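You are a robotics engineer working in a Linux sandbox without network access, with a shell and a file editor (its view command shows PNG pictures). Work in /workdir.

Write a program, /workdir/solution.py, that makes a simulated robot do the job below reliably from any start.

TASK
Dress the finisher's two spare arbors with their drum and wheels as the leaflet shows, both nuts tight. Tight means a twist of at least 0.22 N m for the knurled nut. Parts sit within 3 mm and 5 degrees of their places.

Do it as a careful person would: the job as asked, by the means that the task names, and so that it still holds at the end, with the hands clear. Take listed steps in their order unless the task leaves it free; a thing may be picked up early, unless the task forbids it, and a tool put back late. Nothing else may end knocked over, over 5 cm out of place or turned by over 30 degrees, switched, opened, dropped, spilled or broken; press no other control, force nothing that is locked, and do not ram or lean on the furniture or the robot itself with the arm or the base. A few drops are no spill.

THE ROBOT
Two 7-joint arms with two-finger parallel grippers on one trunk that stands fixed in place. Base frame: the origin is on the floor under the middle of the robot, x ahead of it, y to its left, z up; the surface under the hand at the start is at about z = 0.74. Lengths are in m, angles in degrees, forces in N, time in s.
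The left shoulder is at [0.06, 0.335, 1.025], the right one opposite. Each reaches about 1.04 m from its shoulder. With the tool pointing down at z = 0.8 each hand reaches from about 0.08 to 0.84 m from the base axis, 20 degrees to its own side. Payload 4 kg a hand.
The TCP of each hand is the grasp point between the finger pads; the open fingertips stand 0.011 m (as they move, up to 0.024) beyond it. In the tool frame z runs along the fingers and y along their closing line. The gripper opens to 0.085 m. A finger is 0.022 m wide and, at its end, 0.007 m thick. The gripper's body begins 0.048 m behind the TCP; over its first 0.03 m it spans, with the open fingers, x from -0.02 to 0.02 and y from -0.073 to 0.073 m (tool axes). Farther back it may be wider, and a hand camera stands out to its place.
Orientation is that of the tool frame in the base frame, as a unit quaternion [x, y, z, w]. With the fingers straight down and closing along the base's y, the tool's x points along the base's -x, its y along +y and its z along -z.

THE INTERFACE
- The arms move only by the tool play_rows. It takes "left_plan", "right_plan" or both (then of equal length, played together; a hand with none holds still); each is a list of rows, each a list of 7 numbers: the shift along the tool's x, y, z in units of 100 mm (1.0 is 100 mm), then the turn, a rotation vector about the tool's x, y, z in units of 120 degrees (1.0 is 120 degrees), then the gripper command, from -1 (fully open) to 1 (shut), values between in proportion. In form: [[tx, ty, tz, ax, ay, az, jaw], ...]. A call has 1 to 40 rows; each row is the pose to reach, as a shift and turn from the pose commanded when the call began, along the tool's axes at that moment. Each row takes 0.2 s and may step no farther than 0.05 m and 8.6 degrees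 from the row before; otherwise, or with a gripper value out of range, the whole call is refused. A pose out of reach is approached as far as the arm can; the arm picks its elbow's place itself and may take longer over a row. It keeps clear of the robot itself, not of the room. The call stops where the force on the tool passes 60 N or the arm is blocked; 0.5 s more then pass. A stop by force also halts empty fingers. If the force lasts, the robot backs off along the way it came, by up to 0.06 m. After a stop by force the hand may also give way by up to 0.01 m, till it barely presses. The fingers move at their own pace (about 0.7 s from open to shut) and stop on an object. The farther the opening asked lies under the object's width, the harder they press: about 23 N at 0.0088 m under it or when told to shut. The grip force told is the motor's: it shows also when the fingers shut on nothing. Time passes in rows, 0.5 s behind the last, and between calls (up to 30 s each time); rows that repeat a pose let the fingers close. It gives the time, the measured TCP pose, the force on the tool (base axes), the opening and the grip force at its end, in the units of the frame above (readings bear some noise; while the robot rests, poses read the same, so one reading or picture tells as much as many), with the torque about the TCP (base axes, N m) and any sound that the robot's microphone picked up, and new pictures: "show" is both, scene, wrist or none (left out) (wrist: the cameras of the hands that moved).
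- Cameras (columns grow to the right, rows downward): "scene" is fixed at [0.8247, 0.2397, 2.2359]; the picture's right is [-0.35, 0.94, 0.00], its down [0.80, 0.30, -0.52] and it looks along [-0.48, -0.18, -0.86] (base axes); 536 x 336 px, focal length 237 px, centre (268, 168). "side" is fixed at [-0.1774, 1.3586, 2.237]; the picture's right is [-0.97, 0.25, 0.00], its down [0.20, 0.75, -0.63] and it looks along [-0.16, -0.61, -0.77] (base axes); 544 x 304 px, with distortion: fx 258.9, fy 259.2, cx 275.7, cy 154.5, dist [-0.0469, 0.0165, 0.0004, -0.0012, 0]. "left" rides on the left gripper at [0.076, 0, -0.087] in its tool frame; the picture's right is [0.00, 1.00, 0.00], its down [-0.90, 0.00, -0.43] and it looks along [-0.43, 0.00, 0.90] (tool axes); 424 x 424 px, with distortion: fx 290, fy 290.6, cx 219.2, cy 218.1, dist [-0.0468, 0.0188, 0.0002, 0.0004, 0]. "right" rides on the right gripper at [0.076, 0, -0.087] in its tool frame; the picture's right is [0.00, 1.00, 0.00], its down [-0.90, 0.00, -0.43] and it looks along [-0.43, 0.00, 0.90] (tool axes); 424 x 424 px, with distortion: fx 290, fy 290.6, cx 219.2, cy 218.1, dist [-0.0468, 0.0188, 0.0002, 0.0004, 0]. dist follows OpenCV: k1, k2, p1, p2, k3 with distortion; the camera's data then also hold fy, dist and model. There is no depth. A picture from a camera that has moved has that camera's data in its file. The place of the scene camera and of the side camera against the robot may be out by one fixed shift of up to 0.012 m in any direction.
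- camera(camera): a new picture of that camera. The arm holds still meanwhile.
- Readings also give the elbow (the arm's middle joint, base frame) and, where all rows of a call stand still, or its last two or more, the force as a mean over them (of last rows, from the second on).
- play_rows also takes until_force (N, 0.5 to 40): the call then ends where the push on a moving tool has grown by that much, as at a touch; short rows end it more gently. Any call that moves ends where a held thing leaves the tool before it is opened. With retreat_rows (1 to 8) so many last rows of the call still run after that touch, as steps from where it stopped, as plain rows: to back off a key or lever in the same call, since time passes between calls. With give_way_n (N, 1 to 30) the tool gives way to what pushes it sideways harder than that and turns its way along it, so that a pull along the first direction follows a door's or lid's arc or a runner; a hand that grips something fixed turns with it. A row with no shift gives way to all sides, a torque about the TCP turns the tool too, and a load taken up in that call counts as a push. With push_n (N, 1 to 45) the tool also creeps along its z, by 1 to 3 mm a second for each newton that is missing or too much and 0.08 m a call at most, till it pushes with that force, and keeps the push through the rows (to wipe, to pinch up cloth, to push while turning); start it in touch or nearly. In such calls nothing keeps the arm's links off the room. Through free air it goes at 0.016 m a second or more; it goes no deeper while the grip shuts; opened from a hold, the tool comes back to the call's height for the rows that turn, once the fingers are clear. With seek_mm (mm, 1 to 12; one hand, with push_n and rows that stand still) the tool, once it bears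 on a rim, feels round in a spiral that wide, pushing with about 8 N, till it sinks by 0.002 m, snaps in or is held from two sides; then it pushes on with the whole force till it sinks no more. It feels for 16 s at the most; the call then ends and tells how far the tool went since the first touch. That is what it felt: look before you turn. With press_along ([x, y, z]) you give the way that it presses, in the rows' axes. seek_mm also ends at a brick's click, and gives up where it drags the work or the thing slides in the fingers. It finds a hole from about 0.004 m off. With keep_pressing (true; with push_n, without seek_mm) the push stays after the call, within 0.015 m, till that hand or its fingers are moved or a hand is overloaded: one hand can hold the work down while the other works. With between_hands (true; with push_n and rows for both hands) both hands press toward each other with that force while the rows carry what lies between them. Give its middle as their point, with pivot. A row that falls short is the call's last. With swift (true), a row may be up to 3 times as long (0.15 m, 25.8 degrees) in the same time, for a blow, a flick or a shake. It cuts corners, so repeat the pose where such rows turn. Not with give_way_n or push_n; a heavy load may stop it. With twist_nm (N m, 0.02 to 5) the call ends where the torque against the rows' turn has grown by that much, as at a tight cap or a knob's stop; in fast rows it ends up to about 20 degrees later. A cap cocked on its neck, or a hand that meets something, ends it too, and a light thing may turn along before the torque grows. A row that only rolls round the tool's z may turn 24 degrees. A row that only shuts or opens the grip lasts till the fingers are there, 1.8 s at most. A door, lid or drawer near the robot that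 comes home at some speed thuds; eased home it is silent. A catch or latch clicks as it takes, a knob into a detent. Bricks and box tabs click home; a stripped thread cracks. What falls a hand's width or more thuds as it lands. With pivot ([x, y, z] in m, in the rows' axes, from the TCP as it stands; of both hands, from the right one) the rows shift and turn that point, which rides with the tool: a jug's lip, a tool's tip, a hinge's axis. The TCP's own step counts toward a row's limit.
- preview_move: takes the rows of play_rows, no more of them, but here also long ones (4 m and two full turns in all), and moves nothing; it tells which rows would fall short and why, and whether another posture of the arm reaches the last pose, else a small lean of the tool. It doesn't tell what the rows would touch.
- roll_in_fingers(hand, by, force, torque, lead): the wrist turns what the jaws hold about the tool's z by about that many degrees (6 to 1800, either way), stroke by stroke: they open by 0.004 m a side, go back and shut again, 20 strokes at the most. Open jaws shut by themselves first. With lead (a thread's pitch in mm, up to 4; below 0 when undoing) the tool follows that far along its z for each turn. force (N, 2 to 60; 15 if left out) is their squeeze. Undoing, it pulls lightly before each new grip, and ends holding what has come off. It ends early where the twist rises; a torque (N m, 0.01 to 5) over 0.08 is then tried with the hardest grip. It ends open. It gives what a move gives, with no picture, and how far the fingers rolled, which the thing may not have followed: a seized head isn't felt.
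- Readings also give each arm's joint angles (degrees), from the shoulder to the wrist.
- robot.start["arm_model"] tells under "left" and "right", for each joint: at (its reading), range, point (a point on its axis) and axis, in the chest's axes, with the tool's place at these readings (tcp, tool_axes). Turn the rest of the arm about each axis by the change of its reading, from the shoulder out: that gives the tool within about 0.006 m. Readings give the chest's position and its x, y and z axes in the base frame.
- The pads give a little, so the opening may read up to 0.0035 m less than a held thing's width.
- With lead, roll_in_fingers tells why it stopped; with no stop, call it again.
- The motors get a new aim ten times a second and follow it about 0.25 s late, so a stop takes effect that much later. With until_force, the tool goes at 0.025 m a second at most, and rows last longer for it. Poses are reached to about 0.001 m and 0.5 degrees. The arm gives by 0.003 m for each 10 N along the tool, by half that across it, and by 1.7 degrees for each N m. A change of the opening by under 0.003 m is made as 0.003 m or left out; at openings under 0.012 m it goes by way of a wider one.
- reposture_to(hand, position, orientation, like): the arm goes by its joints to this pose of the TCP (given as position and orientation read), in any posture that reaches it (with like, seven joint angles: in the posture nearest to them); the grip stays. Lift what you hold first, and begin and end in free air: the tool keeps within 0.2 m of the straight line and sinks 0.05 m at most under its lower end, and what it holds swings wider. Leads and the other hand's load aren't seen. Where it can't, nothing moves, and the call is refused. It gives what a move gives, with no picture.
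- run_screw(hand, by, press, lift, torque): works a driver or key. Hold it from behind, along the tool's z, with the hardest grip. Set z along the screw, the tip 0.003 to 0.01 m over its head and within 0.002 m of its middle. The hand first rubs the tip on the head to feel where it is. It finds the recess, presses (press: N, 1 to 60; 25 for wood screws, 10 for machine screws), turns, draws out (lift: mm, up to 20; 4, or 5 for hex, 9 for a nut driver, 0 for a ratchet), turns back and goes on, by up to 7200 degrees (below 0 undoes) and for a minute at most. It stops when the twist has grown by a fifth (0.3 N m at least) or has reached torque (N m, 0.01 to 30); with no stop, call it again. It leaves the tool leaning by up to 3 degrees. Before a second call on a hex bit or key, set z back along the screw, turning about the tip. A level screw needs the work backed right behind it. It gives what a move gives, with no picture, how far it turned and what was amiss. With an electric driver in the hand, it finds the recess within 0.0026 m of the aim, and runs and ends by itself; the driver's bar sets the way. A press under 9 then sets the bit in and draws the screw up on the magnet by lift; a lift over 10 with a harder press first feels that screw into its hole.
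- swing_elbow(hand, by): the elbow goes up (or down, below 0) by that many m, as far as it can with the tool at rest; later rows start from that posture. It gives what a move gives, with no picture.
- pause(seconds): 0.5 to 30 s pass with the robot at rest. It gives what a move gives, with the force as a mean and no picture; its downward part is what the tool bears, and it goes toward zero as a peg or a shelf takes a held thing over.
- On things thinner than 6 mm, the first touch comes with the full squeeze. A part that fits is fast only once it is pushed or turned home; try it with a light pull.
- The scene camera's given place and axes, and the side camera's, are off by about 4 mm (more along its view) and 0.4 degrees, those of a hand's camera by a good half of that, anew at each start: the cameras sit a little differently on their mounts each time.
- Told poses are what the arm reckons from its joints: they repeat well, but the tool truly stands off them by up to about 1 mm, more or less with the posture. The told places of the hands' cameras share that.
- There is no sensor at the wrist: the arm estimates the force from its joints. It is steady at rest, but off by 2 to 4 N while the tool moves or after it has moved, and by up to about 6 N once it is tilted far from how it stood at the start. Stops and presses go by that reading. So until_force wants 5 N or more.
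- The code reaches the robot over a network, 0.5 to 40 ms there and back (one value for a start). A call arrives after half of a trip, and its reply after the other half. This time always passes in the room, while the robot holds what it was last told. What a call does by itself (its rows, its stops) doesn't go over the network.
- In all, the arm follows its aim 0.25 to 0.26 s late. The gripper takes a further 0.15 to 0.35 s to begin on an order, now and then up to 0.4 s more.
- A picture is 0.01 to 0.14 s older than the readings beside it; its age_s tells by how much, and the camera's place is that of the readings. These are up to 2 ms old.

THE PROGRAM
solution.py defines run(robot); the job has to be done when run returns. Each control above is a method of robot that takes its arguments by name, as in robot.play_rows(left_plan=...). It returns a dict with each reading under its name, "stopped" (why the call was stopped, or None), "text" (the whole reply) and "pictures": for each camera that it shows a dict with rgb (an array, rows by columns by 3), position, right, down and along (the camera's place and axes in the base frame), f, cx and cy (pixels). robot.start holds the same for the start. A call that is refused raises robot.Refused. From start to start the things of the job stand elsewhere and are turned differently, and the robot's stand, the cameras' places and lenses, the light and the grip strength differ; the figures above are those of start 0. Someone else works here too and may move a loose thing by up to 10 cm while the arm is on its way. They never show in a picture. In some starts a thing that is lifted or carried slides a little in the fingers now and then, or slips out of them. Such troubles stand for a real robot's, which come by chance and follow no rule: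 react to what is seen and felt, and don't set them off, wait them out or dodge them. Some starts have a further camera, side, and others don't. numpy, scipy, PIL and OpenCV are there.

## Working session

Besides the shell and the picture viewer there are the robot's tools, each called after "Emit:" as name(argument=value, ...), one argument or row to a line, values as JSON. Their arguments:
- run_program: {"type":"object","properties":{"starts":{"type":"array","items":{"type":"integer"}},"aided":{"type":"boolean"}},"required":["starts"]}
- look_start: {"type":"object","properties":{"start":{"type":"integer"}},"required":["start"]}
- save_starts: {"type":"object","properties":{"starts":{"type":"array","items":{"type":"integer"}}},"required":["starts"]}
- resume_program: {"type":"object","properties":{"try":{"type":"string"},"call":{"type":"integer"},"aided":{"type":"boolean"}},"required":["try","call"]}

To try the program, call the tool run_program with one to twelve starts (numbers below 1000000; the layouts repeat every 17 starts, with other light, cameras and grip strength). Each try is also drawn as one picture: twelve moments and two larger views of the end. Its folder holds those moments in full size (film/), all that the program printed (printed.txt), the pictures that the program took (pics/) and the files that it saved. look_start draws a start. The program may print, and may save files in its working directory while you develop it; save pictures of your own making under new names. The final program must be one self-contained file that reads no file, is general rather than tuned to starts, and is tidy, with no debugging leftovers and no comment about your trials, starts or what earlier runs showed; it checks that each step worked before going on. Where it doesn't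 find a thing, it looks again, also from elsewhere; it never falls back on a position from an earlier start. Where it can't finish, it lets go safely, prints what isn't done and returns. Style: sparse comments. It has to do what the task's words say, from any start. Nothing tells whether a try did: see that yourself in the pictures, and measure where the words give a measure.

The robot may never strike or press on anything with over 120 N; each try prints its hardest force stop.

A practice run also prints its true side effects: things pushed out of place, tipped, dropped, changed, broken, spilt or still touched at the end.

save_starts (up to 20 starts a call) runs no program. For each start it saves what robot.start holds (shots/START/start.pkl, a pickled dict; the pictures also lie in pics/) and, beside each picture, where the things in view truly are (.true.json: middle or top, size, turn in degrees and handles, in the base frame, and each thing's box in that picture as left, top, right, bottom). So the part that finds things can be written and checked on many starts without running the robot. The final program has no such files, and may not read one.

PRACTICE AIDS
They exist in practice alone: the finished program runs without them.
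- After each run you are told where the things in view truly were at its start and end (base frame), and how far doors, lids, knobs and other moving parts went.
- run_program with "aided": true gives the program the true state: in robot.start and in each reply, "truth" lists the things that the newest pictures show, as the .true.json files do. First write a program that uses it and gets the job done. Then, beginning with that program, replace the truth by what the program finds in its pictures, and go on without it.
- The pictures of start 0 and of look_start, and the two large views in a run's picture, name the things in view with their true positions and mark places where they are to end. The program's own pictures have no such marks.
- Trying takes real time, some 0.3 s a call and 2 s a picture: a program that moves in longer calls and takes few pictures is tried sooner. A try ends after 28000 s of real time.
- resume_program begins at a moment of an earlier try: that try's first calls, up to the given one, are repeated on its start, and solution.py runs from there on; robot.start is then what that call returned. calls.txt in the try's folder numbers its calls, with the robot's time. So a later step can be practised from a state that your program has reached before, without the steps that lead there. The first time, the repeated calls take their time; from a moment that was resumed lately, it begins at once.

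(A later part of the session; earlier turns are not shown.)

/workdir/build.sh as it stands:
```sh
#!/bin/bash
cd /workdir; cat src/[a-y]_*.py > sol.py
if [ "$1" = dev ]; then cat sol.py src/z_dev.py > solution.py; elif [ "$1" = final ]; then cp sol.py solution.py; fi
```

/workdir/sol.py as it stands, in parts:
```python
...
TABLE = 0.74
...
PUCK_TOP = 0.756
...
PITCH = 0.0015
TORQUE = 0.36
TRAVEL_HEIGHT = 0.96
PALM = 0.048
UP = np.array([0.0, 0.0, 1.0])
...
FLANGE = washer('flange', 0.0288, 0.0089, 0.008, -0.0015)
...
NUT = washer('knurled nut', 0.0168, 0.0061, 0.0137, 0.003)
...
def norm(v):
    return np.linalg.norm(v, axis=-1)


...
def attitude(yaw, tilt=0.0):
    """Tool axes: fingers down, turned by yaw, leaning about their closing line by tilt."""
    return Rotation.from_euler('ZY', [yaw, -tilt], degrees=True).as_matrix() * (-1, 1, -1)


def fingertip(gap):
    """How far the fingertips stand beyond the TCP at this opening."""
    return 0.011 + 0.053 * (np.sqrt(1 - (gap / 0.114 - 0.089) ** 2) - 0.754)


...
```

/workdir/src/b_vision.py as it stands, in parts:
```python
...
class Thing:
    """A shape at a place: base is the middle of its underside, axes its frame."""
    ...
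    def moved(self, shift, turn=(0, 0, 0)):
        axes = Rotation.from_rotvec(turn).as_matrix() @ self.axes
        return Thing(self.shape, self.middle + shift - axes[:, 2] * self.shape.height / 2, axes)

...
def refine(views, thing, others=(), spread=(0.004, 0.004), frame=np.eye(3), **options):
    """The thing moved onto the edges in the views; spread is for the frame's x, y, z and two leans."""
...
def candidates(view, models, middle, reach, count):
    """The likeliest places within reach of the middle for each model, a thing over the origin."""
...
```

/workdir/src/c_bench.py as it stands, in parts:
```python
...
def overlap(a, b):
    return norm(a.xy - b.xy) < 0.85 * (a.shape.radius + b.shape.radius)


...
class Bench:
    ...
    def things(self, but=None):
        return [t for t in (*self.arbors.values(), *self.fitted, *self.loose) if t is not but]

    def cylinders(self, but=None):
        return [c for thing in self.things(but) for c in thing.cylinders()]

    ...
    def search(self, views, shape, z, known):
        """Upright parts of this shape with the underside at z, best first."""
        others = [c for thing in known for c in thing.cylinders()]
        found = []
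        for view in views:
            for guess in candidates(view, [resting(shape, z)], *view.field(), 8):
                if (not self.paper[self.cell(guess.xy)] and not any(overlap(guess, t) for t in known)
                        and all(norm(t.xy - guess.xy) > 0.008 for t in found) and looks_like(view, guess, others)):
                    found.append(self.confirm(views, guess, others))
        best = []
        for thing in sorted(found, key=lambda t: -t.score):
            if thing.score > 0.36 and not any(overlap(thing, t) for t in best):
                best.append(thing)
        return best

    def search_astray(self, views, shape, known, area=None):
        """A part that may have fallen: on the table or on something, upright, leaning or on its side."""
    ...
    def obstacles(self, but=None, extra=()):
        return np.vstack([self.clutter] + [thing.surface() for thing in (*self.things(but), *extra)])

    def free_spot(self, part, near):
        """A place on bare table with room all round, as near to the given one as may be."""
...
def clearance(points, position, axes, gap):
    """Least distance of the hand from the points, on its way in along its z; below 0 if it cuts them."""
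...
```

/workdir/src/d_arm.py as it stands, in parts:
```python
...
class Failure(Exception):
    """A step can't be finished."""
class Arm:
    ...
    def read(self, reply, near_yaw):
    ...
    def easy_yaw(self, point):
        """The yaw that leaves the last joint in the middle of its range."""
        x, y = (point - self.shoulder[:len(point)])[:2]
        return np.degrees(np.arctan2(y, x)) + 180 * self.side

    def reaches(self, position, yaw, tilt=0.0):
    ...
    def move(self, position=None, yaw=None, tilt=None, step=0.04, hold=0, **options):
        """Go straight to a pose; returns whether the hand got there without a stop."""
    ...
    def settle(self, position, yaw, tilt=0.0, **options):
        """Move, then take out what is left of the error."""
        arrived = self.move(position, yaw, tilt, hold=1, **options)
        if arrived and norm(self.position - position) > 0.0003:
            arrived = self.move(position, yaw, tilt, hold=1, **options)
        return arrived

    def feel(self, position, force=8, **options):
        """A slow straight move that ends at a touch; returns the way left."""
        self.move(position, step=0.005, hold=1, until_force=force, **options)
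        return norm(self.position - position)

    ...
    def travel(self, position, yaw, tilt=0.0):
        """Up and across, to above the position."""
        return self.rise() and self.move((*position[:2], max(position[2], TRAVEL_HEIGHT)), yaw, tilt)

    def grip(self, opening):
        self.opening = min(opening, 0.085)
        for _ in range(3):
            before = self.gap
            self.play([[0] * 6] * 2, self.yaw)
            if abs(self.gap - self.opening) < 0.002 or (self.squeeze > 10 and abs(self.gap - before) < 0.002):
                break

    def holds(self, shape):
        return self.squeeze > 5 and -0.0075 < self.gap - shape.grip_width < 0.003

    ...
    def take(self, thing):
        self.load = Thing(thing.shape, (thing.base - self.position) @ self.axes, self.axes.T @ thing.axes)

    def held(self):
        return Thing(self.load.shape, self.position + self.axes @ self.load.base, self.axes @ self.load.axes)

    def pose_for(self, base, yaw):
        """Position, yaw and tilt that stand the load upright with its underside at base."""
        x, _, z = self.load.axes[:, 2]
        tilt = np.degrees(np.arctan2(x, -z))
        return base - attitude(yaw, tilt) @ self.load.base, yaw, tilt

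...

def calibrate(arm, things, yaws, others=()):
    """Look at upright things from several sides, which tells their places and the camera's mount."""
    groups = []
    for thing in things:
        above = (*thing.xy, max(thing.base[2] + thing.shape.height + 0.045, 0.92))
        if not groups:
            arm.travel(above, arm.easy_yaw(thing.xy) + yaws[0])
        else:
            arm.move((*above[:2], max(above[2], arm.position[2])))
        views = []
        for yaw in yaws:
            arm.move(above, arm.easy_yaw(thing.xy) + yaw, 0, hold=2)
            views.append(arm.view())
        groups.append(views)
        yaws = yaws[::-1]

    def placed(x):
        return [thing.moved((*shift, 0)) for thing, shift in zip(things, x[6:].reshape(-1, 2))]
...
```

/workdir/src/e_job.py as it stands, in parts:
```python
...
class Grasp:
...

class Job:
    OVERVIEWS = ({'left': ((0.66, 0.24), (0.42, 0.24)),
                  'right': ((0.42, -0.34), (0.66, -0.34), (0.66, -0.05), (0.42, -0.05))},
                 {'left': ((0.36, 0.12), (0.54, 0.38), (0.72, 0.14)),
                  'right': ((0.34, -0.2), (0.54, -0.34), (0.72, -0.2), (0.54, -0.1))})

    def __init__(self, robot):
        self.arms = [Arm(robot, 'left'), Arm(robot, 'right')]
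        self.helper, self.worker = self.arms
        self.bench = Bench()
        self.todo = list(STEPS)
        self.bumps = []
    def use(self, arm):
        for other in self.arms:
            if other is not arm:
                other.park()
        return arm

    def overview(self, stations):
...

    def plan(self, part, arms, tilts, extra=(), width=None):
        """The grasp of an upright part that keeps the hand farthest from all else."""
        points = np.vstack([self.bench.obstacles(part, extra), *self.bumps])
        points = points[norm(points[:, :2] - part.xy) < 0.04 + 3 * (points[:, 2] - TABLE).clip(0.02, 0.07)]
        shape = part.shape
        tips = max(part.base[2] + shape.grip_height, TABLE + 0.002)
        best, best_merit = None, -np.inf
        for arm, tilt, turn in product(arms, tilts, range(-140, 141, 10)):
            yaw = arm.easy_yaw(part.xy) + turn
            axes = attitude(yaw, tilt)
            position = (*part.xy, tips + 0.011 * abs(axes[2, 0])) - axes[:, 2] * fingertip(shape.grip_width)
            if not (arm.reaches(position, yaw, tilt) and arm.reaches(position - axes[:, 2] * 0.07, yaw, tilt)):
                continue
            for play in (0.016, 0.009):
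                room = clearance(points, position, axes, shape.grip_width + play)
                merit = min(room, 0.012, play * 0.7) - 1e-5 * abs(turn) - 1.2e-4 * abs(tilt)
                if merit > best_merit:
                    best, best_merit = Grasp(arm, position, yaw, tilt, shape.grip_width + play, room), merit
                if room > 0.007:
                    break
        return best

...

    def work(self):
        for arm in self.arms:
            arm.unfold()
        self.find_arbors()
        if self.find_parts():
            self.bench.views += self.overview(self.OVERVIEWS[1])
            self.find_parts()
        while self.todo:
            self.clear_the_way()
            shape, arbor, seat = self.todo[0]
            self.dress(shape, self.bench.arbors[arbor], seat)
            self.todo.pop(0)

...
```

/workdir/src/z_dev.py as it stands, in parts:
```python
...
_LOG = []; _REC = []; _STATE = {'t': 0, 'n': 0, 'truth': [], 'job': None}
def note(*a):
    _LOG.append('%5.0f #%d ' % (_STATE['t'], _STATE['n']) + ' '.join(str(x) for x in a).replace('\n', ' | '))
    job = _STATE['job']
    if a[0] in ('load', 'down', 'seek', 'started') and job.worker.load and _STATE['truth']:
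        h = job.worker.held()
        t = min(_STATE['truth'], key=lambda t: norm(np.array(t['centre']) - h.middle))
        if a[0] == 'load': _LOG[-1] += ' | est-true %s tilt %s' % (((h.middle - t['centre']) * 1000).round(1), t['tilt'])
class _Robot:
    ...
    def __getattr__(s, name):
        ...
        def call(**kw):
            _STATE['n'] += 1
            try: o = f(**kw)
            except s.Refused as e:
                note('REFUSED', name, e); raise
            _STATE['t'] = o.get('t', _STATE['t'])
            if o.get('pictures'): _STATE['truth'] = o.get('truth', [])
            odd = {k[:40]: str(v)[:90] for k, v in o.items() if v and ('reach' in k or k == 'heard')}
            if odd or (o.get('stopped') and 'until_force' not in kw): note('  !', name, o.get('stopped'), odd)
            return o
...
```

```bash
cd /workdir && python3 - <<'EOF'
s=open('src/c_bench.py').read()
s=s.replace("if thing.score > 0.36 and not any(overlap(thing, t) for t in best)","if thing.score > 0.5 and not any(overlap(thing, t) for t in best)")
open('src/c_bench.py','w').write(s)
s=open('src/d_arm.py').read()
a=s.index('    def pose_for('); b=s.index('def calibrate')
s=s[:a]+'''    def upright_tilt(self):
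        """The tilt of the hand at which the load stands upright."""
        x, _, z = self.load.axes[:, 2]
        return (np.degrees(np.arctan2(x, -z)) + 115) % 180 - 115

    def pose_for(self, base, yaw, tilt=None):
        """Position, yaw and tilt that bring the load's lowest point to base."""
        tilt = self.upright_tilt() if tilt is None else tilt
        axes = attitude(yaw, tilt)
        load = Thing(self.load.shape, axes @ self.load.base, axes @ self.load.axes)
        return base + load.depth * UP - load.middle, yaw, tilt

    def inspect_load(self):
        """Measure how the load sits in the fingers; returns whether it was made out."""
        views, expected = [self.view()], self.held()
        best = refine(views, expected, (), (0.003, 0.001, 0.002, 0.015, 0.03), self.axes, windows=(8, 5, 3, 2, 2))
        margin = 0.04
        for x, z, lean in product((-0.006, 0, 0.006), (0, 0.006), (-0.25, 0, 0.25)):
            start = expected.moved(self.axes @ (x, 0, z), self.axes[:, 1] * lean)
            other = refine(views, start, (), (0.005, 0.001, 0.005, 0.015, 0.15), self.axes,
                           windows=(10, 7, 5, 3, 2, 2))
            if other.score > best.score + margin:
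                best, margin = other, 0.0
        if best.score > 0.3:
            self.take(best)
        return best.score

    def spin(self, turn, **options):
        """Turn the hand about its z, clockwise from above for a positive turn."""
        angles = np.linspace(0, turn, int(abs(turn) / 22) + 2)[1:]
        self.play([[0, 0, 0, 0, 0, angle / 120] for angle in angles], self.yaw - turn / 2, **options)


'''+s[b:]
s=s.replace('''        above = (*thing.xy, max(thing.base[2] + thing.shape.height + 0.045, 0.92))
        if not groups:
            arm.travel(above, arm.easy_yaw(thing.xy) + yaws[0])
        else:
            arm.move((*above[:2], max(above[2], arm.position[2])))
''','''        above = (*thing.xy, height or thing.base[2] + thing.shape.height + 0.012)
        arm.rise()
        arm.opening = 0.085
        arm.travel(above, arm.easy_yaw(thing.xy) + yaws[0])
''').replace("def calibrate(arm, things, yaws, others=()):","def calibrate(arm, things, yaws, others=(), height=None):")
open('src/d_arm.py','w').write(s)

s=open('src/e_job.py').read()
a=s.index('    def plan(self'); b=s.index('    def work(self')
s=s[:a]+'''    def plan(self, part, arms, tilts, extra=()):
        """The grasp that keeps the hand farthest from all else."""
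        points = np.vstack([self.bench.obstacles(part, extra), *self.bumps])
        points = points[norm(points[:, :2] - part.xy) < 0.04 + 3 * (points[:, 2] - TABLE).clip(0.02, 0.07)]
        shape, lean = part.shape, np.radians(part.lean)
        rise = (shape.grip_height - shape.height / 2) * np.cos(lean)
        middle = part.middle + part.axes[:, 2] * max(rise, 0) * (1, 1, 0)
        tips = max(middle[2] + rise - 0.01 * np.sin(lean), TABLE + 0.002)
        heading = np.degrees(np.arctan2(part.axes[1, 2], part.axes[0, 2]))
        lifts = (0, 0.003) if shape is FLANGE and abs(part.base[2] - PUCK_TOP) + lean > 0.003 else (0,)
        best, best_merit = None, -np.inf
        for arm, tilt, turn, lift in product(arms, tilts, range(-140, 141, 10), lifts):
            yaw = arm.easy_yaw(part.xy) + turn
            askew = np.sin(lean) * abs(np.sin(np.radians(yaw - heading)))
            axes = attitude(yaw, tilt)
            position = (*middle[:2], tips + lift + 0.011 * abs(axes[2, 0])) - axes[:, 2] * fingertip(shape.grip_width)
            if askew > 0.2 or not all(arm.reaches(position - axes[:, 2] * back, yaw, tilt) for back in (0, 0.07)):
                continue
            for play in (0.016, 0.009):
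                room = clearance(points, position, axes, shape.grip_width + play)
                merit = (min(room, 0.012, play * 0.7) - 1e-5 * abs(turn) - 1.2e-4 * abs(tilt)
                         - 0.02 * askew - 0.5 * lift)
                if merit > best_merit:
                    best, best_merit = Grasp(arm, position, yaw, tilt, shape.grip_width + play, room), merit
                if room > 0.007:
                    break
        return best

    def best_grasp(self, part):
        """A plain grasp by the working hand where there is room for one, else any."""
        plain = self.plan(part, [self.worker], [0])
        if plain and plain.room > 0.003:
            return plain
        other = self.plan(part, self.arms, (0, -12, -24, 12, -34))
        if not other:
            raise Failure(f'the {part.shape.name} is out of reach')
        return plain if plain and plain.room > other.room - 0.002 else other

    def hunt(self, part):
        """Look for a part round its last known place, from two sides."""
        bench, (x, y) = self.bench, part.xy
        poses = [np.array([np.clip(x - 0.06, 0.3, 0.78), np.clip(y, -0.38, 0.4) + side, TRAVEL_HEIGHT + 0.01])
                 for side in (-0.06, 0.06)]
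        able = [arm for arm in (self.worker, self.helper)
                if all(arm.reaches(pose, 180 * arm.side, -25) for pose in poses)]
        arm = self.use(able[0] if able else self.arms[int(y < 0)])
        arm.rise()
        arm.opening = 0.085
        views = []
        for pose in poses:
            arm.move(pose, 180 * arm.side, -25, hold=2)
            views.append(arm.view())
        known = [thing for thing in bench.things(part) if not thing.doubtful]
        found = bench.search_astray(views, part.shape, known, (part.xy, 0.19))
        note('hunt', part.shape.name, found and (found.base, round(found.lean), round(found.score, 2)))
        if found:
            part.base, part.axes, part.doubtful = found.base, found.axes, False
            if found.lean < 4:
                part.base, part.axes = found.middle - part.shape.height / 2 * UP, np.eye(3)
        return bool(found)

    def track(self, arm, part):
        """Bring the part's place up to date from above it; returns whether it is in view."""
        bench, view = self.bench, arm.view()
        others = bench.cylinders(part)
        guesses = candidates(view, [part.moved(-part.middle * (1, 1, 0))], part.xy, 0.02, 3)
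        found = [refine([view], guess, others) for guess in guesses if norm(guess.xy - part.xy) < 0.012]
        if max((thing.score for thing in found), default=0) < 0.5 - 0.1 * (part.lean > 4):
            found = bench.search([view], part.shape, TABLE, bench.things(part))
        best = max(found, key=lambda thing: thing.score, default=None)
        note('track', best and (round(best.score, 2), (best.base - part.base) * 1000))
        if best:
            part.base, part.axes = best.base, best.axes
        return bool(best)

    def pick(self, part, grasp):
        """Take the part up; returns False where something turned out otherwise than planned."""
        arm, shape = self.use(grasp.arm), part.shape
        planned = part.middle
        arm.rise()
        arm.opening = grasp.opening
        if not (arm.travel(grasp.hover, grasp.yaw, grasp.tilt)
                and arm.move(grasp.hover, grasp.yaw, grasp.tilt, step=0.025, hold=2)):
            return False
        part.doubtful = not self.track(arm, part)
        shift = part.middle - planned
        if part.doubtful or norm(shift) > 0.009:
            return False
        part.doubtful = True
        arm.settle(grasp.hover + shift, grasp.yaw, grasp.tilt)
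        if arm.feel(grasp.position + shift) > 0.002:
            note('bump', arm.position - grasp.position - shift)
            tip = arm.position + arm.axes[:, 2] * (fingertip(arm.gap) - 0.002)
            self.bumps += [tip + side * arm.axes[:, 1] * (arm.gap / 2 + 0.004) for side in (-1, 1)]
            return False
        seen = refine([arm.view()], part, self.bench.cylinders(part), windows=(10, 6, 3, 2))
        note('pregrasp', round(seen.score, 2), (seen.base - part.base) * 1000)
        if seen.score < 0.3 or norm(seen.base - part.base) > 0.005:
            return False
        arm.grip(shape.grip_width - 0.012)
        if not arm.holds(shape):
            note('empty', arm.gap, arm.squeeze)
            arm.grip(grasp.opening)
            return False
        closing = arm.axes[:, 1]
        arm.take(seen.moved(-closing * ((seen.middle - arm.position) @ closing),
                            np.cross(closing, seen.axes[:, 2]) * (closing @ seen.axes[:, 2])))
        self.bench.loose.remove(part)
        self.bumps = []
        arm.rise()
        return self.carries(arm)

    def carries(self, arm):
        """Whether the load is still in the fingers; a lost one is expected under the hand."""
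        if arm.load and not (arm.holds(arm.load.shape) and 'left the tool' not in str(arm.stopped)):
            arm.grip(arm.opening)
            if not arm.holds(arm.load.shape):
                note('LOST', arm.load.shape.name, arm.position)
                self.bench.loose.append(Thing(arm.load.shape, (*arm.held().xy, TABLE), doubtful=True))
                arm.load = None
        return arm.load is not None

    def carry(self, arm, move, *pose, **options):
        """Make a move with the load; returns whether it is still held."""
        for _ in range(2):
            arrived = move(*pose, **options)
            if not self.carries(arm):
                return False
            if arrived:
                break
        return True

    def release(self, arm):
        arm.grip(arm.load.shape.grip_width + 0.014)
        arm.load = None

    def put_down(self, arm):
        """Stand the load on a free spot that both hands reach."""
        spot = np.array([*self.bench.free_spot(arm.load, (0.4, -0.03)), TABLE])
        points = self.bench.obstacles()[::2]

        def pose(yaw):
            return arm.pose_for(spot, yaw, np.clip(arm.upright_tilt(), -60, 25))

        def merit(turn):
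            position, yaw, tilt = pose(arm.easy_yaw(spot) + turn)
            able = all(arm.reaches(position + up * UP, yaw, tilt) for up in (0, 0.1, 0.19))
            return able + min(clearance(points, position, attitude(yaw, tilt), 0.07), 0.04) - 1e-5 * abs(turn)

        position, yaw, tilt = pose(arm.easy_yaw(spot) + max(range(-130, 131, 10), key=merit))
        if not (self.carry(arm, arm.travel, position, yaw, tilt)
                and self.carry(arm, arm.move, position + 0.06 * UP, yaw, tilt, hold=1)):
            return
        arm.inspect_load()
        position, yaw, tilt = pose(yaw)
        if self.carry(arm, arm.move, position + 0.025 * UP, yaw, tilt):
            arm.feel(position - 0.001 * UP, 6)
        if self.carries(arm):
            self.bench.loose.append(Thing(arm.load.shape, spot, doubtful=arm.held().lean > 8))
            self.release(arm)
            arm.rise()

    def shift(self, part, grasp):
        """Move a part to where the working hand can take it plainly."""
        arm = self.use(grasp.arm)
        if not arm.calibrated:
            near = [t for t in self.bench.loose if not t.doubtful and t.lean < 4
                    and arm.reaches(np.array([*t.xy, 0.92]), arm.easy_yaw(t.xy))]
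            for thing in sorted(near, key=lambda t: norm(t.xy - part.xy))[:2]:
                if calibrate(arm, [thing], (-120, 0, 120), self.bench.cylinders(thing), 0.92):
                    break
            arm.calibrated = True
        if self.pick(part, grasp):
            self.put_down(arm)

    def clear_the_way(self, coming):
        """Move aside the parts that the coming one would shut in."""
        for _ in range(5):
            for part in self.bench.loose:
                if part.shape is coming.shape or norm(part.xy - coming.xy) > 0.14:
                    continue
                if part.doubtful and not self.hunt(part):
                    continue
                now, later = (self.plan(part, [self.worker], [0], extra) for extra in ((), [coming]))
                if now and later.room < min(0.003, now.room - 0.001):
                    note('shut in', part.shape.name, now.room, later.room)
                    self.shift(part, self.best_grasp(part))
                    break
            else:
                return

    def choose(self, shape):
        """The part of this shape to take next: one that went astray, else the nearest to the arbors."""
        bench = self.bench
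        for stations in (*self.OVERVIEWS, None):
            for part in sorted((t for t in bench.loose if t.shape is shape), key=lambda t: (
                    not t.doubtful, min(norm(t.xy - a.xy) for a in bench.arbors.values()))):
                if not part.doubtful or self.hunt(part):
                    return part
                bench.loose.remove(part)
            if stations:
                views = self.overview(stations)
                found = (bench.search(views, shape, TABLE, bench.things())[:1]
                         or [bench.search_astray(views, shape, bench.things())])
                bench.loose += [Thing(shape, t.base, t.axes, doubtful=True) for t in found if t]
        raise Failure(f'no {shape.name} in sight')

    def fetch(self, shape):
        for _ in range(10):
            part = self.choose(shape)
            grasp = self.best_grasp(part)
            note('fetch', shape.name, part.base, grasp.arm.name, round(grasp.yaw), grasp.tilt, round(grasp.room, 4))
            if grasp.arm is not self.worker or grasp.tilt or part.lean > 8:
                self.shift(part, grasp)
            elif self.pick(part, grasp):
                return
        raise Failure(f'the {shape.name} could not be picked up')

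    def slide_on(self, arbor, level):
        """Lower the load over the arbor to this level, or as far as the palm allows."""
        arm, shape = self.worker, self.worker.load.shape
        tip = TABLE + arbor.shape.height
        yaw = arm.easy_yaw(arbor.xy) + 135 if shape is NUT else 180 * arm.side

        def pose(z):
            return arm.pose_for(np.array([*arbor.xy, z]), yaw)

        if not self.carry(arm, arm.travel, *pose(tip)):
            return False
        for _ in range(3):
            if not self.carry(arm, arm.settle, *pose(tip + 0.018), step=0.025):
                return False
            score = arm.inspect_load()
            note('load', round(score, 2), arm.load.middle * 1000, round(arm.upright_tilt(), 1))
            if score < 0.3 or abs(arm.upright_tilt()) > (4 if shape is NUT else 12):
                return False
            if not self.carry(arm, arm.settle, *pose(tip + 0.006)):
                return False
            goal = pose(level - 0.001)[0]
            goal[2] = max(goal[2], tip + 0.003 + 0.02 * abs(arm.axes[2, 0]) - PALM)
            left = arm.feel(goal)
            note('down', round(left, 4), arm.held().base)
            if left > 0.0035 and self.carries(arm):
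                arm.play([[0] * 6] * 3, arm.yaw, push_n=8, seek_mm=3)
                left = arm.position[2] - goal[2]
                note('seek', round(left, 4), arm.held().base)
            if not self.carries(arm) or left < 0.0035:
                return arm.load is not None
            arm.move((*arm.position[:2], pose(tip + 0.018)[0][2]), step=0.015)
        return False

    def find_on(self, arbor, shape, seat):
        """The part as it is seen on the arbor, at its seat or above it; None if it isn't there."""
        arm, tip = self.worker, TABLE + arbor.shape.height
        others = [c for thing in self.bench.arbors.values() for c in thing.cylinders()]
        height = max(tip + 0.045, arm.position[2])
        arm.move((*arm.position[:2], height), step=0.025)
        views = []
        for turn in (0, 120):
            yaw = arm.yaw + (turn if arm.yaw < arm.easy_yaw(arbor.xy) else -turn)
            arm.move((*arbor.xy, height), yaw, 0, step=0.025, hold=2)
            views.append(arm.view())
            fits = [refine(views, Thing(shape, (*arbor.xy, z)), others, (0.001, 0.001, 0.003, 0.05, 0.05),
                           windows=(6, 4, 3, 2)) for z in np.arange(seat, tip + 0.002, 0.005)]
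            best = max(fits, key=lambda thing: thing.score)
            note('on', shape.name, round(best.score, 2), (best.base - (*arbor.xy, seat)) * 1000, round(best.lean, 1))
            if best.score > 0.5 and self.seated(best, seat) and shape is not NUT:
                break
            height += 0.02 * (shape is not NUT)
            arm.move((*arm.position[:2], height))
        return best if best.score > 0.42 and best.base[2] > seat - 0.004 else None

    @staticmethod
    def seated(part, seat):
        return abs(part.middle[2] - part.shape.height / 2 - seat) < 0.0022 and part.lean < 4

    def start_thread(self, arbor):
        """The first turn of the nut that is in the hand; returns the height of its underside."""
        arm = self.worker
        middle = arm.held().middle
        arm.play([[0, 0, 0, 0, 0, angle / 120] for angle in np.arange(8, 265, 8)], arm.yaw - 130,
                 pivot=((middle - arm.position) @ arm.axes).tolist(), push_n=8, twist_nm=TORQUE)
        height = arm.held().base[2]
        note('started', round(height, 4), arm.stopped)
        self.release(arm)
        return height

    def screw_down(self, arbor, height, seat):
        """Run the nut down in long strokes and tighten it; returns whether the twist was reached."""
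        arm = self.worker
        easy = arm.easy_yaw(arbor.xy)
        reach = NUT.grip_height + fingertip(NUT.grip_width)
        arm.grip(NUT.grip_width + 0.014)
        for _ in range(int((height - seat) / PITCH * 360 / 270) + 3):
            if height < seat + 0.0025:
                break
            arm.spin(arm.yaw - easy - 135)
            arm.settle(np.array([*arbor.xy, height + reach]), easy + 135, step=0.02)
            arm.grip(NUT.grip_width - 0.012)
            if not arm.holds(NUT):
                return False
            before = arm.position[2]
            arm.spin(270, push_n=6, twist_nm=TORQUE)
            stiff = arm.stopped
            height += arm.position[2] - before
            note('stroke', round(height, 4), arm.gap, arm.reply[arm.name + '_moment'][2])
            arm.grip(NUT.grip_width + 0.014)
            if stiff:
                break
        for _ in range(4):
            arm.settle(np.array([*arbor.xy, max(height, seat + 0.001) + reach]), easy, step=0.02)
            arm.read(arm.robot.roll_in_fingers(hand=arm.name, by=900, force=25, torque=TORQUE, lead=PITCH * 1000),
                     arm.yaw)
            height = arm.position[2] - reach
            why = str(arm.stopped)
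            note('roll', round(height, 4), arm.reply.get('fingers rolled'), arm.reply[arm.name + '_moment'][2])
            arm.grip(NUT.grip_width + 0.014)
            if why != 'None':
                return 'torque' in why
        return False

    def tighten(self, arbor, height, seat):
        """Returns the nut as last seen on the arbor, and whether it is down and tight."""
        for _ in range(3):
            tight = self.screw_down(arbor, height, seat)
            nut = self.find_on(arbor, NUT, seat)
            if not nut or (tight and self.seated(nut, seat)):
                return nut, bool(nut)
            height = nut.base[2]
        raise Failure(f'the nut on the {arbor.shape.name} does not get tight')

    def dress(self, shape, arbor, seat):
        arm, bench = self.worker, self.bench
        for _ in range(6):
            self.fetch(shape)
            if self.slide_on(arbor, seat + 0.0095 * (shape is NUT)):
                if shape is NUT:
                    part, done = self.tighten(arbor, self.start_thread(arbor), seat)
                else:
                    self.release(arm)
                    part = self.find_on(arbor, shape, seat)
                    done = part and self.seated(part, seat)
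            elif arm.load:
                self.put_down(arm)
                continue
            elif norm(arm.position[:2] - arbor.xy) > 0.03:
                continue
            else:
                bench.loose.pop()
                arm.grip(shape.grip_width + 0.014)
                part = self.find_on(arbor, shape, seat)
                done = part and shape is not NUT and self.seated(part, seat)
            if done:
                return bench.fitted.append(Thing(shape, (*arbor.xy, seat)))
            bench.loose.append(part or Thing(shape, (*arbor.xy, TABLE), doubtful=True))
        raise Failure(f'the {shape.name} does not go on the {arbor.shape.name}')

'''+s[b:]
s=s.replace('''            self.clear_the_way()
            shape, arbor, seat = self.todo[0]
''','''            shape, arbor, seat = self.todo[0]
            self.clear_the_way(Thing(shape, (*self.bench.arbors[arbor].xy, seat)))
''')
s=s.replace("* 0.07\n\n\nclass Job","* 0.075\n\n\nclass Job").replace("for back in (0, 0.07))","for back in (0, 0.075))")
open('src/e_job.py','w').write(s)
s=open('src/z_dev.py').read()
s=s.replace("' '.join(str(x) for x in a).replace('\\n', ' | '))","' '.join(_fmt(x) for x in a).replace('\\n', ' | '))")
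s=s.replace("def note(*a):","""def _fmt(x):
    if isinstance(x, tuple): return ' '.join(_fmt(y) for y in x)
    if isinstance(x, np.ndarray): return '[' + ' '.join(('%.1f' if abs(x).max() > 1.3 or abs(x[-1]) < 0.3 and abs(x).max() > 0.09 else '%.4f') % y for y in x) + ']'
    if isinstance(x, (float, np.floating)): return '%.4g' % x
    return str(x)
def note(*a):""")
s=s.replace("' | est-true %s tilt %s' % (((h.middle - t['centre']) * 1000).round(1), t['tilt'])","' err %.1f %.1f %.1f tilt %s' % (*((h.middle - t['centre']) * 1000), t['tilt'])")
s=s.replace("note('  !', name, o.get('stopped'), odd)","note('!', name[:4], str(o.get('stopped')).split('hand): ')[-1][:60], odd or '')")
open('src/z_dev.py','w').write(s)
EOF
./build.sh dev && python3 -c "import solution"
```

```text
(no output)
```

Emit:
run_program(
  starts=[17],
  aided=true,
)

```text
start 17: the program ran to its end; ended at 1012 s after 541 calls; force stops 0; side effects: none; picture: runs/013_start17/film.png
truly, at the start (base frame, m): steel flange middle [0.683, 0.034, 0.76], turned -89.0 degrees; rubber drum middle [0.449, -0.066, 0.765], turned -149.0 degrees; sanding sleeve middle [0.462, 0.137, 0.765], turned -77.0 degrees; steel flange middle [0.685, -0.056, 0.76], turned -89.0 degrees; steel flange middle [0.686, -0.146, 0.76], turned -89.0 degrees; brush wheel middle [0.475, -0.335, 0.757], turned 150.0 degrees; brass spacer middle [0.591, 0.101, 0.747], turned -165.0 degrees; felt wheel middle [0.693, -0.414, 0.756], turned 162.0 degrees; steel flange middle [0.687, -0.236, 0.76], turned -89.0 degrees; knurled nut middle [0.641, 0.251, 0.747], turned -89.0 degrees; knurled nut middle [0.839, 0.063, 0.747], turned 129.0 degrees; flange board middle [0.685, -0.101, 0.748],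 turned -89.0 degrees; heel block middle [0.61, 0.32, 0.763], turned -90.0 degrees
truly, at the end (base frame, m): steel flange middle [0.605, -0.034, 0.838], turned -52.0 degrees; rubber drum middle [0.605, -0.034, 0.809], turned 178.0 degrees; sanding sleeve middle [0.605, -0.034, 0.809], turned -133.0 degrees; steel flange middle [0.605, -0.034, 0.78], turned -106.0 degrees; steel flange middle [0.605, -0.166, 0.78], turned -117.0 degrees; brush wheel middle [0.605, -0.166, 0.801], turned 157.0 degrees; felt wheel middle [0.605, -0.166, 0.848], turned 155.0 degrees; steel flange middle [0.606, -0.166, 0.868], turned -88.0 degrees; knurled nut middle [0.641, 0.251, 0.747], turned -89.0 degrees; knurled nut middle [0.605, -0.035, 0.849], turned -51.0 degrees; flange board middle [0.685, -0.101, 0.748], turned -89.0 degrees; heel block middle [0.61, 0.32, 0.763], turned -90.0 degrees; leaflet middle [0.94, -0.205, 0.873], turned -93.0 degrees
Stopped: the nut on the sanding arbor does not get tight
Not done: knurled nut on the sanding arbor
Not done: knurled nut on the polishing arbor
t 1012 calls 541 cpu 44
```

```bash
cd /workdir && cut -c1-130 runs/013_start17/log.txt | sed 's/^ *//' | grep -v -e track -e pregrasp
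```

```text
59 #35 fetch flange [0.6852 -0.0560 0.7560] right -156 0 0.0107
82 #46 ! play the held thing left the tool; the commanded pose is now the  
83 #47 LOST flange [0.6850 -0.0544 0.8837]
88 #52 hunt flange [0.6856 -0.0553 0.7571] 8 0.9
88 #52 fetch flange [0.6856 -0.0553 0.7571] right -156 0 0.0105
107 #66 load 0.85 [0.8 -0.1 13.3] -0.1 err -0.6 -0.4 0.3 tilt 8
113 #69 down 0.0008 [0.6044 -0.0345 0.7970]
116 #73 on flange 0.92 [-0.5 -0.1 -1.6] 0.4
116 #73 fetch flange [0.6862 -0.1456 0.7560] right -153 0 0.0107
135 #88 load 0.82 [-0.6 -0.0 13.7] 0.3 err -0.7 0.2 0.1 tilt 1
139 #90 down 0.0002 [0.6049 -0.1660 0.8265]
143 #94 on flange 0.93 [-0.1 0.2 -2.1] 0.5
143 #94 fetch rubber drum [0.4489 -0.0658 0.7400] right -145 0 0.0596
161 #109 load 0.67 [-5.6 0.3 26.1] 2.6 err -5.2 0.0 -4.8 tilt 0
165 #112 down 0.0685 [0.6045 -0.0338 0.8528]
170 #113 ! play it sank and bears again, or is held from two sides; the comm 
170 #113 seek 0.039 [0.6006 -0.0346 0.8232]
173 #117 load 0.76 [-0.5 0.1 20.1] 3.8 err 0.4 -0.5 0.7 tilt 7
178 #120 down 0.0411 [0.6039 -0.0344 0.8260]
185 #121 ! play it sank and bears again, or is held from two sides; the comm 
185 #121 seek -0.0001 [0.6017 -0.0340 0.7847]
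188 #125 on rubber drum 0.89 [0.1 0.1 0.3] 0.2
188 #125 fetch sanding sleeve [0.4620 0.1381 0.7400] right -130 0 0.1218
207 #140 load 0.73 [-0.7 0.2 21.7] 0.2 err -0.5 -0.6 -1.8 tilt 0
212 #143 down 0.0454 [0.6050 -0.0342 0.8287]
232 #144 seek -0.0015 [0.6041 -0.0346 0.7818]
236 #148 on sanding sleeve 0.82 [-0.2 -0.6 1.6] 0.6
236 #148 fetch brush wheel [0.4754 -0.3350 0.7400] right -180 0 0.1366
255 #163 load 0.8 [-1.6 0.1 29.6] 0.3 err 1.0 0.1 1.6 tilt 1
262 #166 down 0.0005 [0.6056 -0.1658 0.7971]
266 #170 on brush wheel 0.82 [0.2410 0.2823 -0.6275] 0.4
266 #170 fetch brass spacer [0.5918 0.1024 0.7400] right -141 0 0.0367
283 #183 hunt brass spacer [0.5080 0.0797 0.7431] 8 0.93
283 #183 fetch brass spacer [0.5080 0.0797 0.7431] right -217 0 0.0266
300 #193 ! play the held thing left the tool; the commanded pose is now the  {'heard': 'thud'}
301 #194 LOST brass spacer [0.5096 0.0784 0.9600]
305 #198 hunt brass spacer [0.5180 0.0818 0.7441] 8 0.93
305 #198 fetch brass spacer [0.5180 0.0818 0.7441] right -128 0 0.0392
332 #215 fetch brass spacer [0.3650 0.0000 0.7400] right -132 0 0.1434
351 #229 load 0.83 [-0.7 0.1 18.8] -0.4 err 0.1 0.3 0.6 tilt 0
357 #232 down 0.0004 [0.6052 -0.1658 0.8187]
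361 #236 on brass spacer 0.67 [0.9 0.2 1.6] 0.3
361 #236 fetch felt wheel [0.6931 -0.4140 0.7400] right -187 0 0.0891
376 #247 ! play the held thing left the tool; the commanded pose is now the  {'heard': 'thud'}
377 #248 LOST felt wheel [0.6927 -0.4130 0.9606]
380 #252 hunt felt wheel [0.6924 -0.4132 0.7411] 1 0.93
380 #252 fetch felt wheel [0.6927 -0.4132 0.7411] right -187 0 0.0902
401 #266 load 0.77 [-0.9 -0.1 31.5] -1 err 0.6 0.3 0.4 tilt 2
406 #269 down 0.0006 [0.6058 -0.1658 0.8322]
410 #273 on felt wheel 0.88 [0.5123 -0.0638 -0.4771] 0.5
410 #273 fetch flange [0.6837 0.0357 0.7560] left 94 0 0.012
450 #295 ! play the held thing left the tool; the commanded pose is now the  {'heard': 'thud'}
451 #296 LOST flange [0.3555 0.0101 0.9614]
460 #301 hunt flange [0.3875 -0.0073 0.7419] 4 0.95
460 #301 fetch flange [0.3875 -0.0073 0.7419] right -195 0 0.0919
480 #315 load 0.79 [-0.7 0.2 17.1] 2.4 err -1.0 0.1 -0.1 tilt 4
484 #318 down 0.0009 [0.6040 -0.0338 0.8351]
487 #322 on flange 0.89 [-0.5 0.2 -1.3] 0.1
487 #322 fetch flange [0.6874 -0.2356 0.7560] right -181 0 0.0106
505 #337 load 0.74 [-1.0 0.0 14.0] -0.2 err -0.8 -0.5 0.3 tilt 1
508 #339 down 0.0006 [0.6049 -0.1662 0.8637]
512 #343 on flange 0.67 [-0.1 -0.0 -1.8] 0.6
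512 #343 fetch knurled nut [0.8394 0.0642 0.7400] left 161 -24 0.0307
553 #369 hunt knurled nut [0.3565 0.0115 0.7454] 9 0.74
553 #369 fetch knurled nut [0.3565 0.0115 0.7454] right -70 0 0.1507
583 #386 fetch knurled nut [0.3650 0.0050 0.7400] right -132 0 0.1422
597 #397 ! play the held thing left the tool; the commanded pose is now the  {'heard': 'thud'}
598 #398 LOST knurled nut [0.4110 -0.0026 0.9595]
603 #402 hunt knurled nut [0.3808 -0.0062 0.7468] 9 0.73
603 #402 fetch knurled nut [0.3808 -0.0062 0.7468] right -94 0 0.1221
621 #412 ! play the held thing left the tool; the commanded pose is now the  
622 #413 LOST knurled nut [0.3801 -0.0015 0.9080]
628 #418 hunt knurled nut [0.3440 -0.0006 0.7470] 7 0.74
628 #418 fetch knurled nut [0.3440 -0.0006 0.7470] right -80 0 0.1567
650 #431 load 0.47 [-3.2 -0.2 23.0] 0.7 err -1.1 -0.3 1.7 tilt 173
654 #434 down 0.0091 [0.6056 -0.0341 0.8600]
659 #435 ! play it sank and bears again, or is held from two sides; the comm 
659 #435 seek -0.0076 [0.6037 -0.0334 0.8433]
666 #436 started 0.8436 None
741 #441 roll 0.8442 900 0.12
816 #446 roll 0.8415 900 0.24
819 #448 ! play None {'right hand out of reach, approached as f': 'row 5 (row 5: joint 7 at its end (1 is at the shoulder); shor
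819 #449 ! play None {'right hand out of reach, approached as f': 'row 1 (row 1: joint 7 at its end (1 is at the shoulder); shor
820 #450 ! play None {'right hand out of reach, approached as f': 'row 1 (row 1: joint 7 at its end (1 is at the shoulder); shor
882 #451 roll 0.8421 700 0.11
884 #453 ! play None {'right hand out of reach, approached as f': 'row 4 (row 4: joint 7 at its end (1 is at the shoulder); shor
885 #454 ! play None {'right hand out of reach, approached as f': 'row 1 (row 1: joint 7 at its end (1 is at the shoulder); shor
886 #455 ! play None {'right hand out of reach, approached as f': 'row 1 (row 1: joint 7 at its end (1 is at the shoulder); shor
947 #456 roll 0.8425 700 0.11
950 #460 on knurled nut 0.74 [-0.8332 -0.6411 0.5430] 0.5
952 #462 ! play None {'right hand out of reach, approached as f': 'row 4 (row 4: joint 7 at its end (1 is at the shoulder); shor
952 #463 on knurled nut 0.75 [-0.9037 -0.4722 0.6830] 1.3
954 #466 ! play None {'right hand out of reach, approached as f': 'row 1 (row 1: joint 7 at its end (1 is at the shoulder); shor
955 #467 ! play None {'right hand out of reach, approached as f': 'row 1 (row 1: joint 7 at its end (1 is at the shoulder); shor
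958 #468 ! roll the jaws are shut, and hold nothing 
958 #468 roll 0.8779 0 0.03
961 #472 on knurled nut 0.75 [-0.7371 -0.6487 1.1091] 0.6
963 #474 ! play None {'right hand out of reach, approached as f': 'row 1 (row 1: joint 7 at its end (1 is at the shoulder); shor
963 #475 on knurled nut 0.75 [-0.8617 -0.5792 1.1353] 1.8
965 #478 ! play None {'right hand out of reach, approached as f': 'row 1 (row 1: joint 7 at its end (1 is at the shoulder); shor
966 #479 ! play None {'right hand out of reach, approached as f': 'row 1 (row 1: joint 7 at its end (1 is at the shoulder); shor
969 #480 ! roll the jaws are shut, and hold nothing 
969 #480 roll 0.8784 0 0.16
972 #484 on knurled nut 0.77 [-0.8102 -0.3078 1.1083] 0.7
973 #486 ! play None {'right hand out of reach, approached as f': 'row 1 (row 1: joint 7 at its end (1 is at the shoulder); shor
973 #487 on knurled nut 0.76 [-0.7872 -0.3396 0.8722] 0.9
975 #489 ! play None {'right hand out of reach, approached as f': 'row 1 (row 1: joint 7 at its end (1 is at the shoulder); shor
976 #490 ! play None {'right hand out of reach, approached as f': 'row 1 (row 1: joint 7 at its end (1 is at the shoulder); shor
976 #491 ! play None {'right hand out of reach, approached as f': 'row 1 (row 1: joint 7 at its end (1 is at the shoulder); shor
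977 #492 ! play None {'right hand out of reach, approached as f': 'row 1 (row 1: joint 7 at its end (1 is at the shoulder); shor
978 #493 ! play None {'right hand out of reach, approached as f': 'row 1 (row 1: joint 7 at its end (1 is at the shoulder); shor
978 #494 ! play None {'right hand out of reach, approached as f': 'row 1 (row 1: joint 7 at its end (1 is at the shoulder); shor
979 #495 ! play None {'right hand out of reach, approached as f': 'row 1 (row 1: joint 7 at its end (1 is at the shoulder); shor
980 #496 ! play None {'right hand out of reach, approached as f': 'row 1 (row 1: joint 7 at its end (1 is at the shoulder); shor
980 #497 ! play None {'right hand out of reach, approached as f': 'row 1 (row 1: joint 7 at its end (1 is at the shoulder); shor
981 #498 ! play None {'right hand out of reach, approached as f': 'row 1 (row 1: joint 7 at its end (1 is at the shoulder); shor
982 #499 ! play None {'right hand out of reach, approached as f': 'row 1 (row 1: joint 7 at its end (1 is at the shoulder); shor
983 #500 ! play None {'right hand out of reach, approached as f': 'row 1 (row 1: joint 7 at its end (1 is at the shoulder); shor
983 #501 ! play None {'right hand out of reach, approached as f': 'row 1 (row 1: joint 7 at its end (1 is at the shoulder); shor
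984 #502 ! play None {'right hand out of reach, approached as f': 'row 1 (row 1: joint 7 at its end (1 is at the shoulder); shor
985 #503 ! play None {'right hand out of reach, approached as f': 'row 1 (row 1: joint 7 at its end (1 is at the shoulder); shor
986 #504 ! play None {'right hand out of reach, approached as f': 'row 1 (row 1: joint 7 at its end (1 is at the shoulder); shor
986 #505 ! play None {'right hand out of reach, approached as f': 'row 1 (row 1: joint 7 at its end (1 is at the shoulder); shor
987 #506 ! play None {'right hand out of reach, approached as f': 'row 1 (row 1: joint 7 at its end (1 is at the shoulder); shor
988 #507 ! play None {'right hand out of reach, approached as f': 'row 1 (row 1: joint 7 at its end (1 is at the shoulder); shor
988 #508 ! play None {'right hand out of reach, approached as f': 'row 1 (row 1: joint 7 at its end (1 is at the shoulder); shor
989 #509 ! play None {'right hand out of reach, approached as f': 'row 1 (row 1: joint 7 at its end (1 is at the shoulder); shor
990 #510 ! play None {'right hand out of reach, approached as f': 'row 1 (row 1: joint 7 at its end (1 is at the shoulder); shor
990 #511 ! play None {'right hand out of reach, approached as f': 'row 1 (row 1: joint 6, 7 at its end (1 is at the shoulder); s
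991 #512 ! play None {'right hand out of reach, approached as f': 'row 1 (row 1: joint 6, 7 at its end (1 is at the shoulder); s
992 #513 ! play None {'right hand out of reach, approached as f': 'row 1 (row 1: joint 6, 7 at its end (1 is at the shoulder); s
993 #514 ! play None {'right hand out of reach, approached as f': 'row 1 (row 1: joint 6, 7 at its end (1 is at the shoulder); s
993 #515 ! play None {'right hand out of reach, approached as f': 'row 1 (row 1: joint 6, 7 at its end (1 is at the shoulder); s
994 #516 ! play None {'right hand out of reach, approached as f': 'row 1 (row 1: joint 6, 7 at its end (1 is at the shoulder); s
995 #517 ! play None {'right hand out of reach, approached as f': 'row 1 (row 1: joint 6, 7 at its end (1 is at the shoulder); s
996 #518 ! play None {'right hand out of reach, approached as f': 'row 1 (row 1: joint 6, 7 at its end (1 is at the shoulder); s
996 #519 ! play None {'right hand out of reach, approached as f': 'row 1 (row 1: joint 6, 7 at its end (1 is at the shoulder); s
997 #520 ! play None {'right hand out of reach, approached as f': 'row 1 (row 1: joint 6, 7 at its end (1 is at the shoulder); s
998 #521 ! play None {'right hand out of reach, approached as f': 'row 1 (row 1: joint 6, 7 at its end (1 is at the shoulder); s
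998 #522 ! play None {'right hand out of reach, approached as f': 'row 1 (row 1: joint 6, 7 at its end (1 is at the shoulder); s
999 #523 ! play None {'right hand out of reach, approached as f': 'row 1 (row 1: joint 6, 7 at its end (1 is at the shoulder); s
1000 #524 ! play None {'right hand out of reach, approached as f': 'row 1 (row 1: joint 6, 7 at its end (1 is at the shoulder); s
1000 #525 ! play None {'right hand out of reach, approached as f': 'row 1 (row 1: joint 6, 7 at its end (1 is at the shoulder); s
1001 #526 ! play None {'right hand out of reach, approached as f': 'row 1 (row 1: joint 6, 7 at its end (1 is at the shoulder); s
1002 #527 ! play None {'right hand out of reach, approached as f': 'row 1 (row 1: joint 6, 7 at its end (1 is at the shoulder); s
1003 #528 ! play None {'right hand out of reach, approached as f': 'row 1 (row 1: joint 6, 7 at its end (1 is at the shoulder); s
1003 #529 ! play None {'right hand out of reach, approached as f': 'row 1 (row 1: joint 6, 7 at its end (1 is at the shoulder); s
1004 #530 ! play None {'right hand out of reach, approached as f': 'row 1 (row 1: joint 6, 7 at its end (1 is at the shoulder); s
1005 #531 ! play None {'right hand out of reach, approached as f': 'row 1 (row 1: joint 6, 7 at its end (1 is at the shoulder); s
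1005 #532 ! play None {'right hand out of reach, approached as f': 'row 1 (row 1: joint 6, 7 at its end (1 is at the shoulder); s
1006 #533 ! play None {'right hand out of reach, approached as f': 'row 1 (row 1: joint 6, 7 at its end (1 is at the shoulder); s
1007 #534 ! play None {'right hand out of reach, approached as f': 'row 1 (row 1: joint 6, 7 at its end (1 is at the shoulder); s
1008 #535 ! play None {'right hand out of reach, approached as f': 'row 1 (row 1: joint 6, 7 at its end (1 is at the shoulder); s
1008 #536 ! play None {'right hand out of reach, approached as f': 'row 1 (row 1: joint 6, 7 at its end (1 is at the shoulder); s
1009 #537 ! play None {'right hand out of reach, approached as f': 'row 1 (row 1: joint 6, 7 at its end (1 is at the shoulder); s
1010 #538 ! play None {'right hand out of reach, approached as f': 'row 1 (row 1: joint 6, 7 at its end (1 is at the shoulder); s
1010 #539 ! play None {'right hand out of reach, approached as f': 'row 1 (row 1: joint 6, 7 at its end (1 is at the shoulder); s
1011 #540 ! play None {'right hand out of reach, approached as f': 'row 1 (row 1: joint 6, 7 at its end (1 is at the shoulder); s
1012 #541 ! play None {'right hand out of reach, approached as f': 'row 1 (row 1: joint 6, 7 at its end (1 is at the shoulder); s
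```

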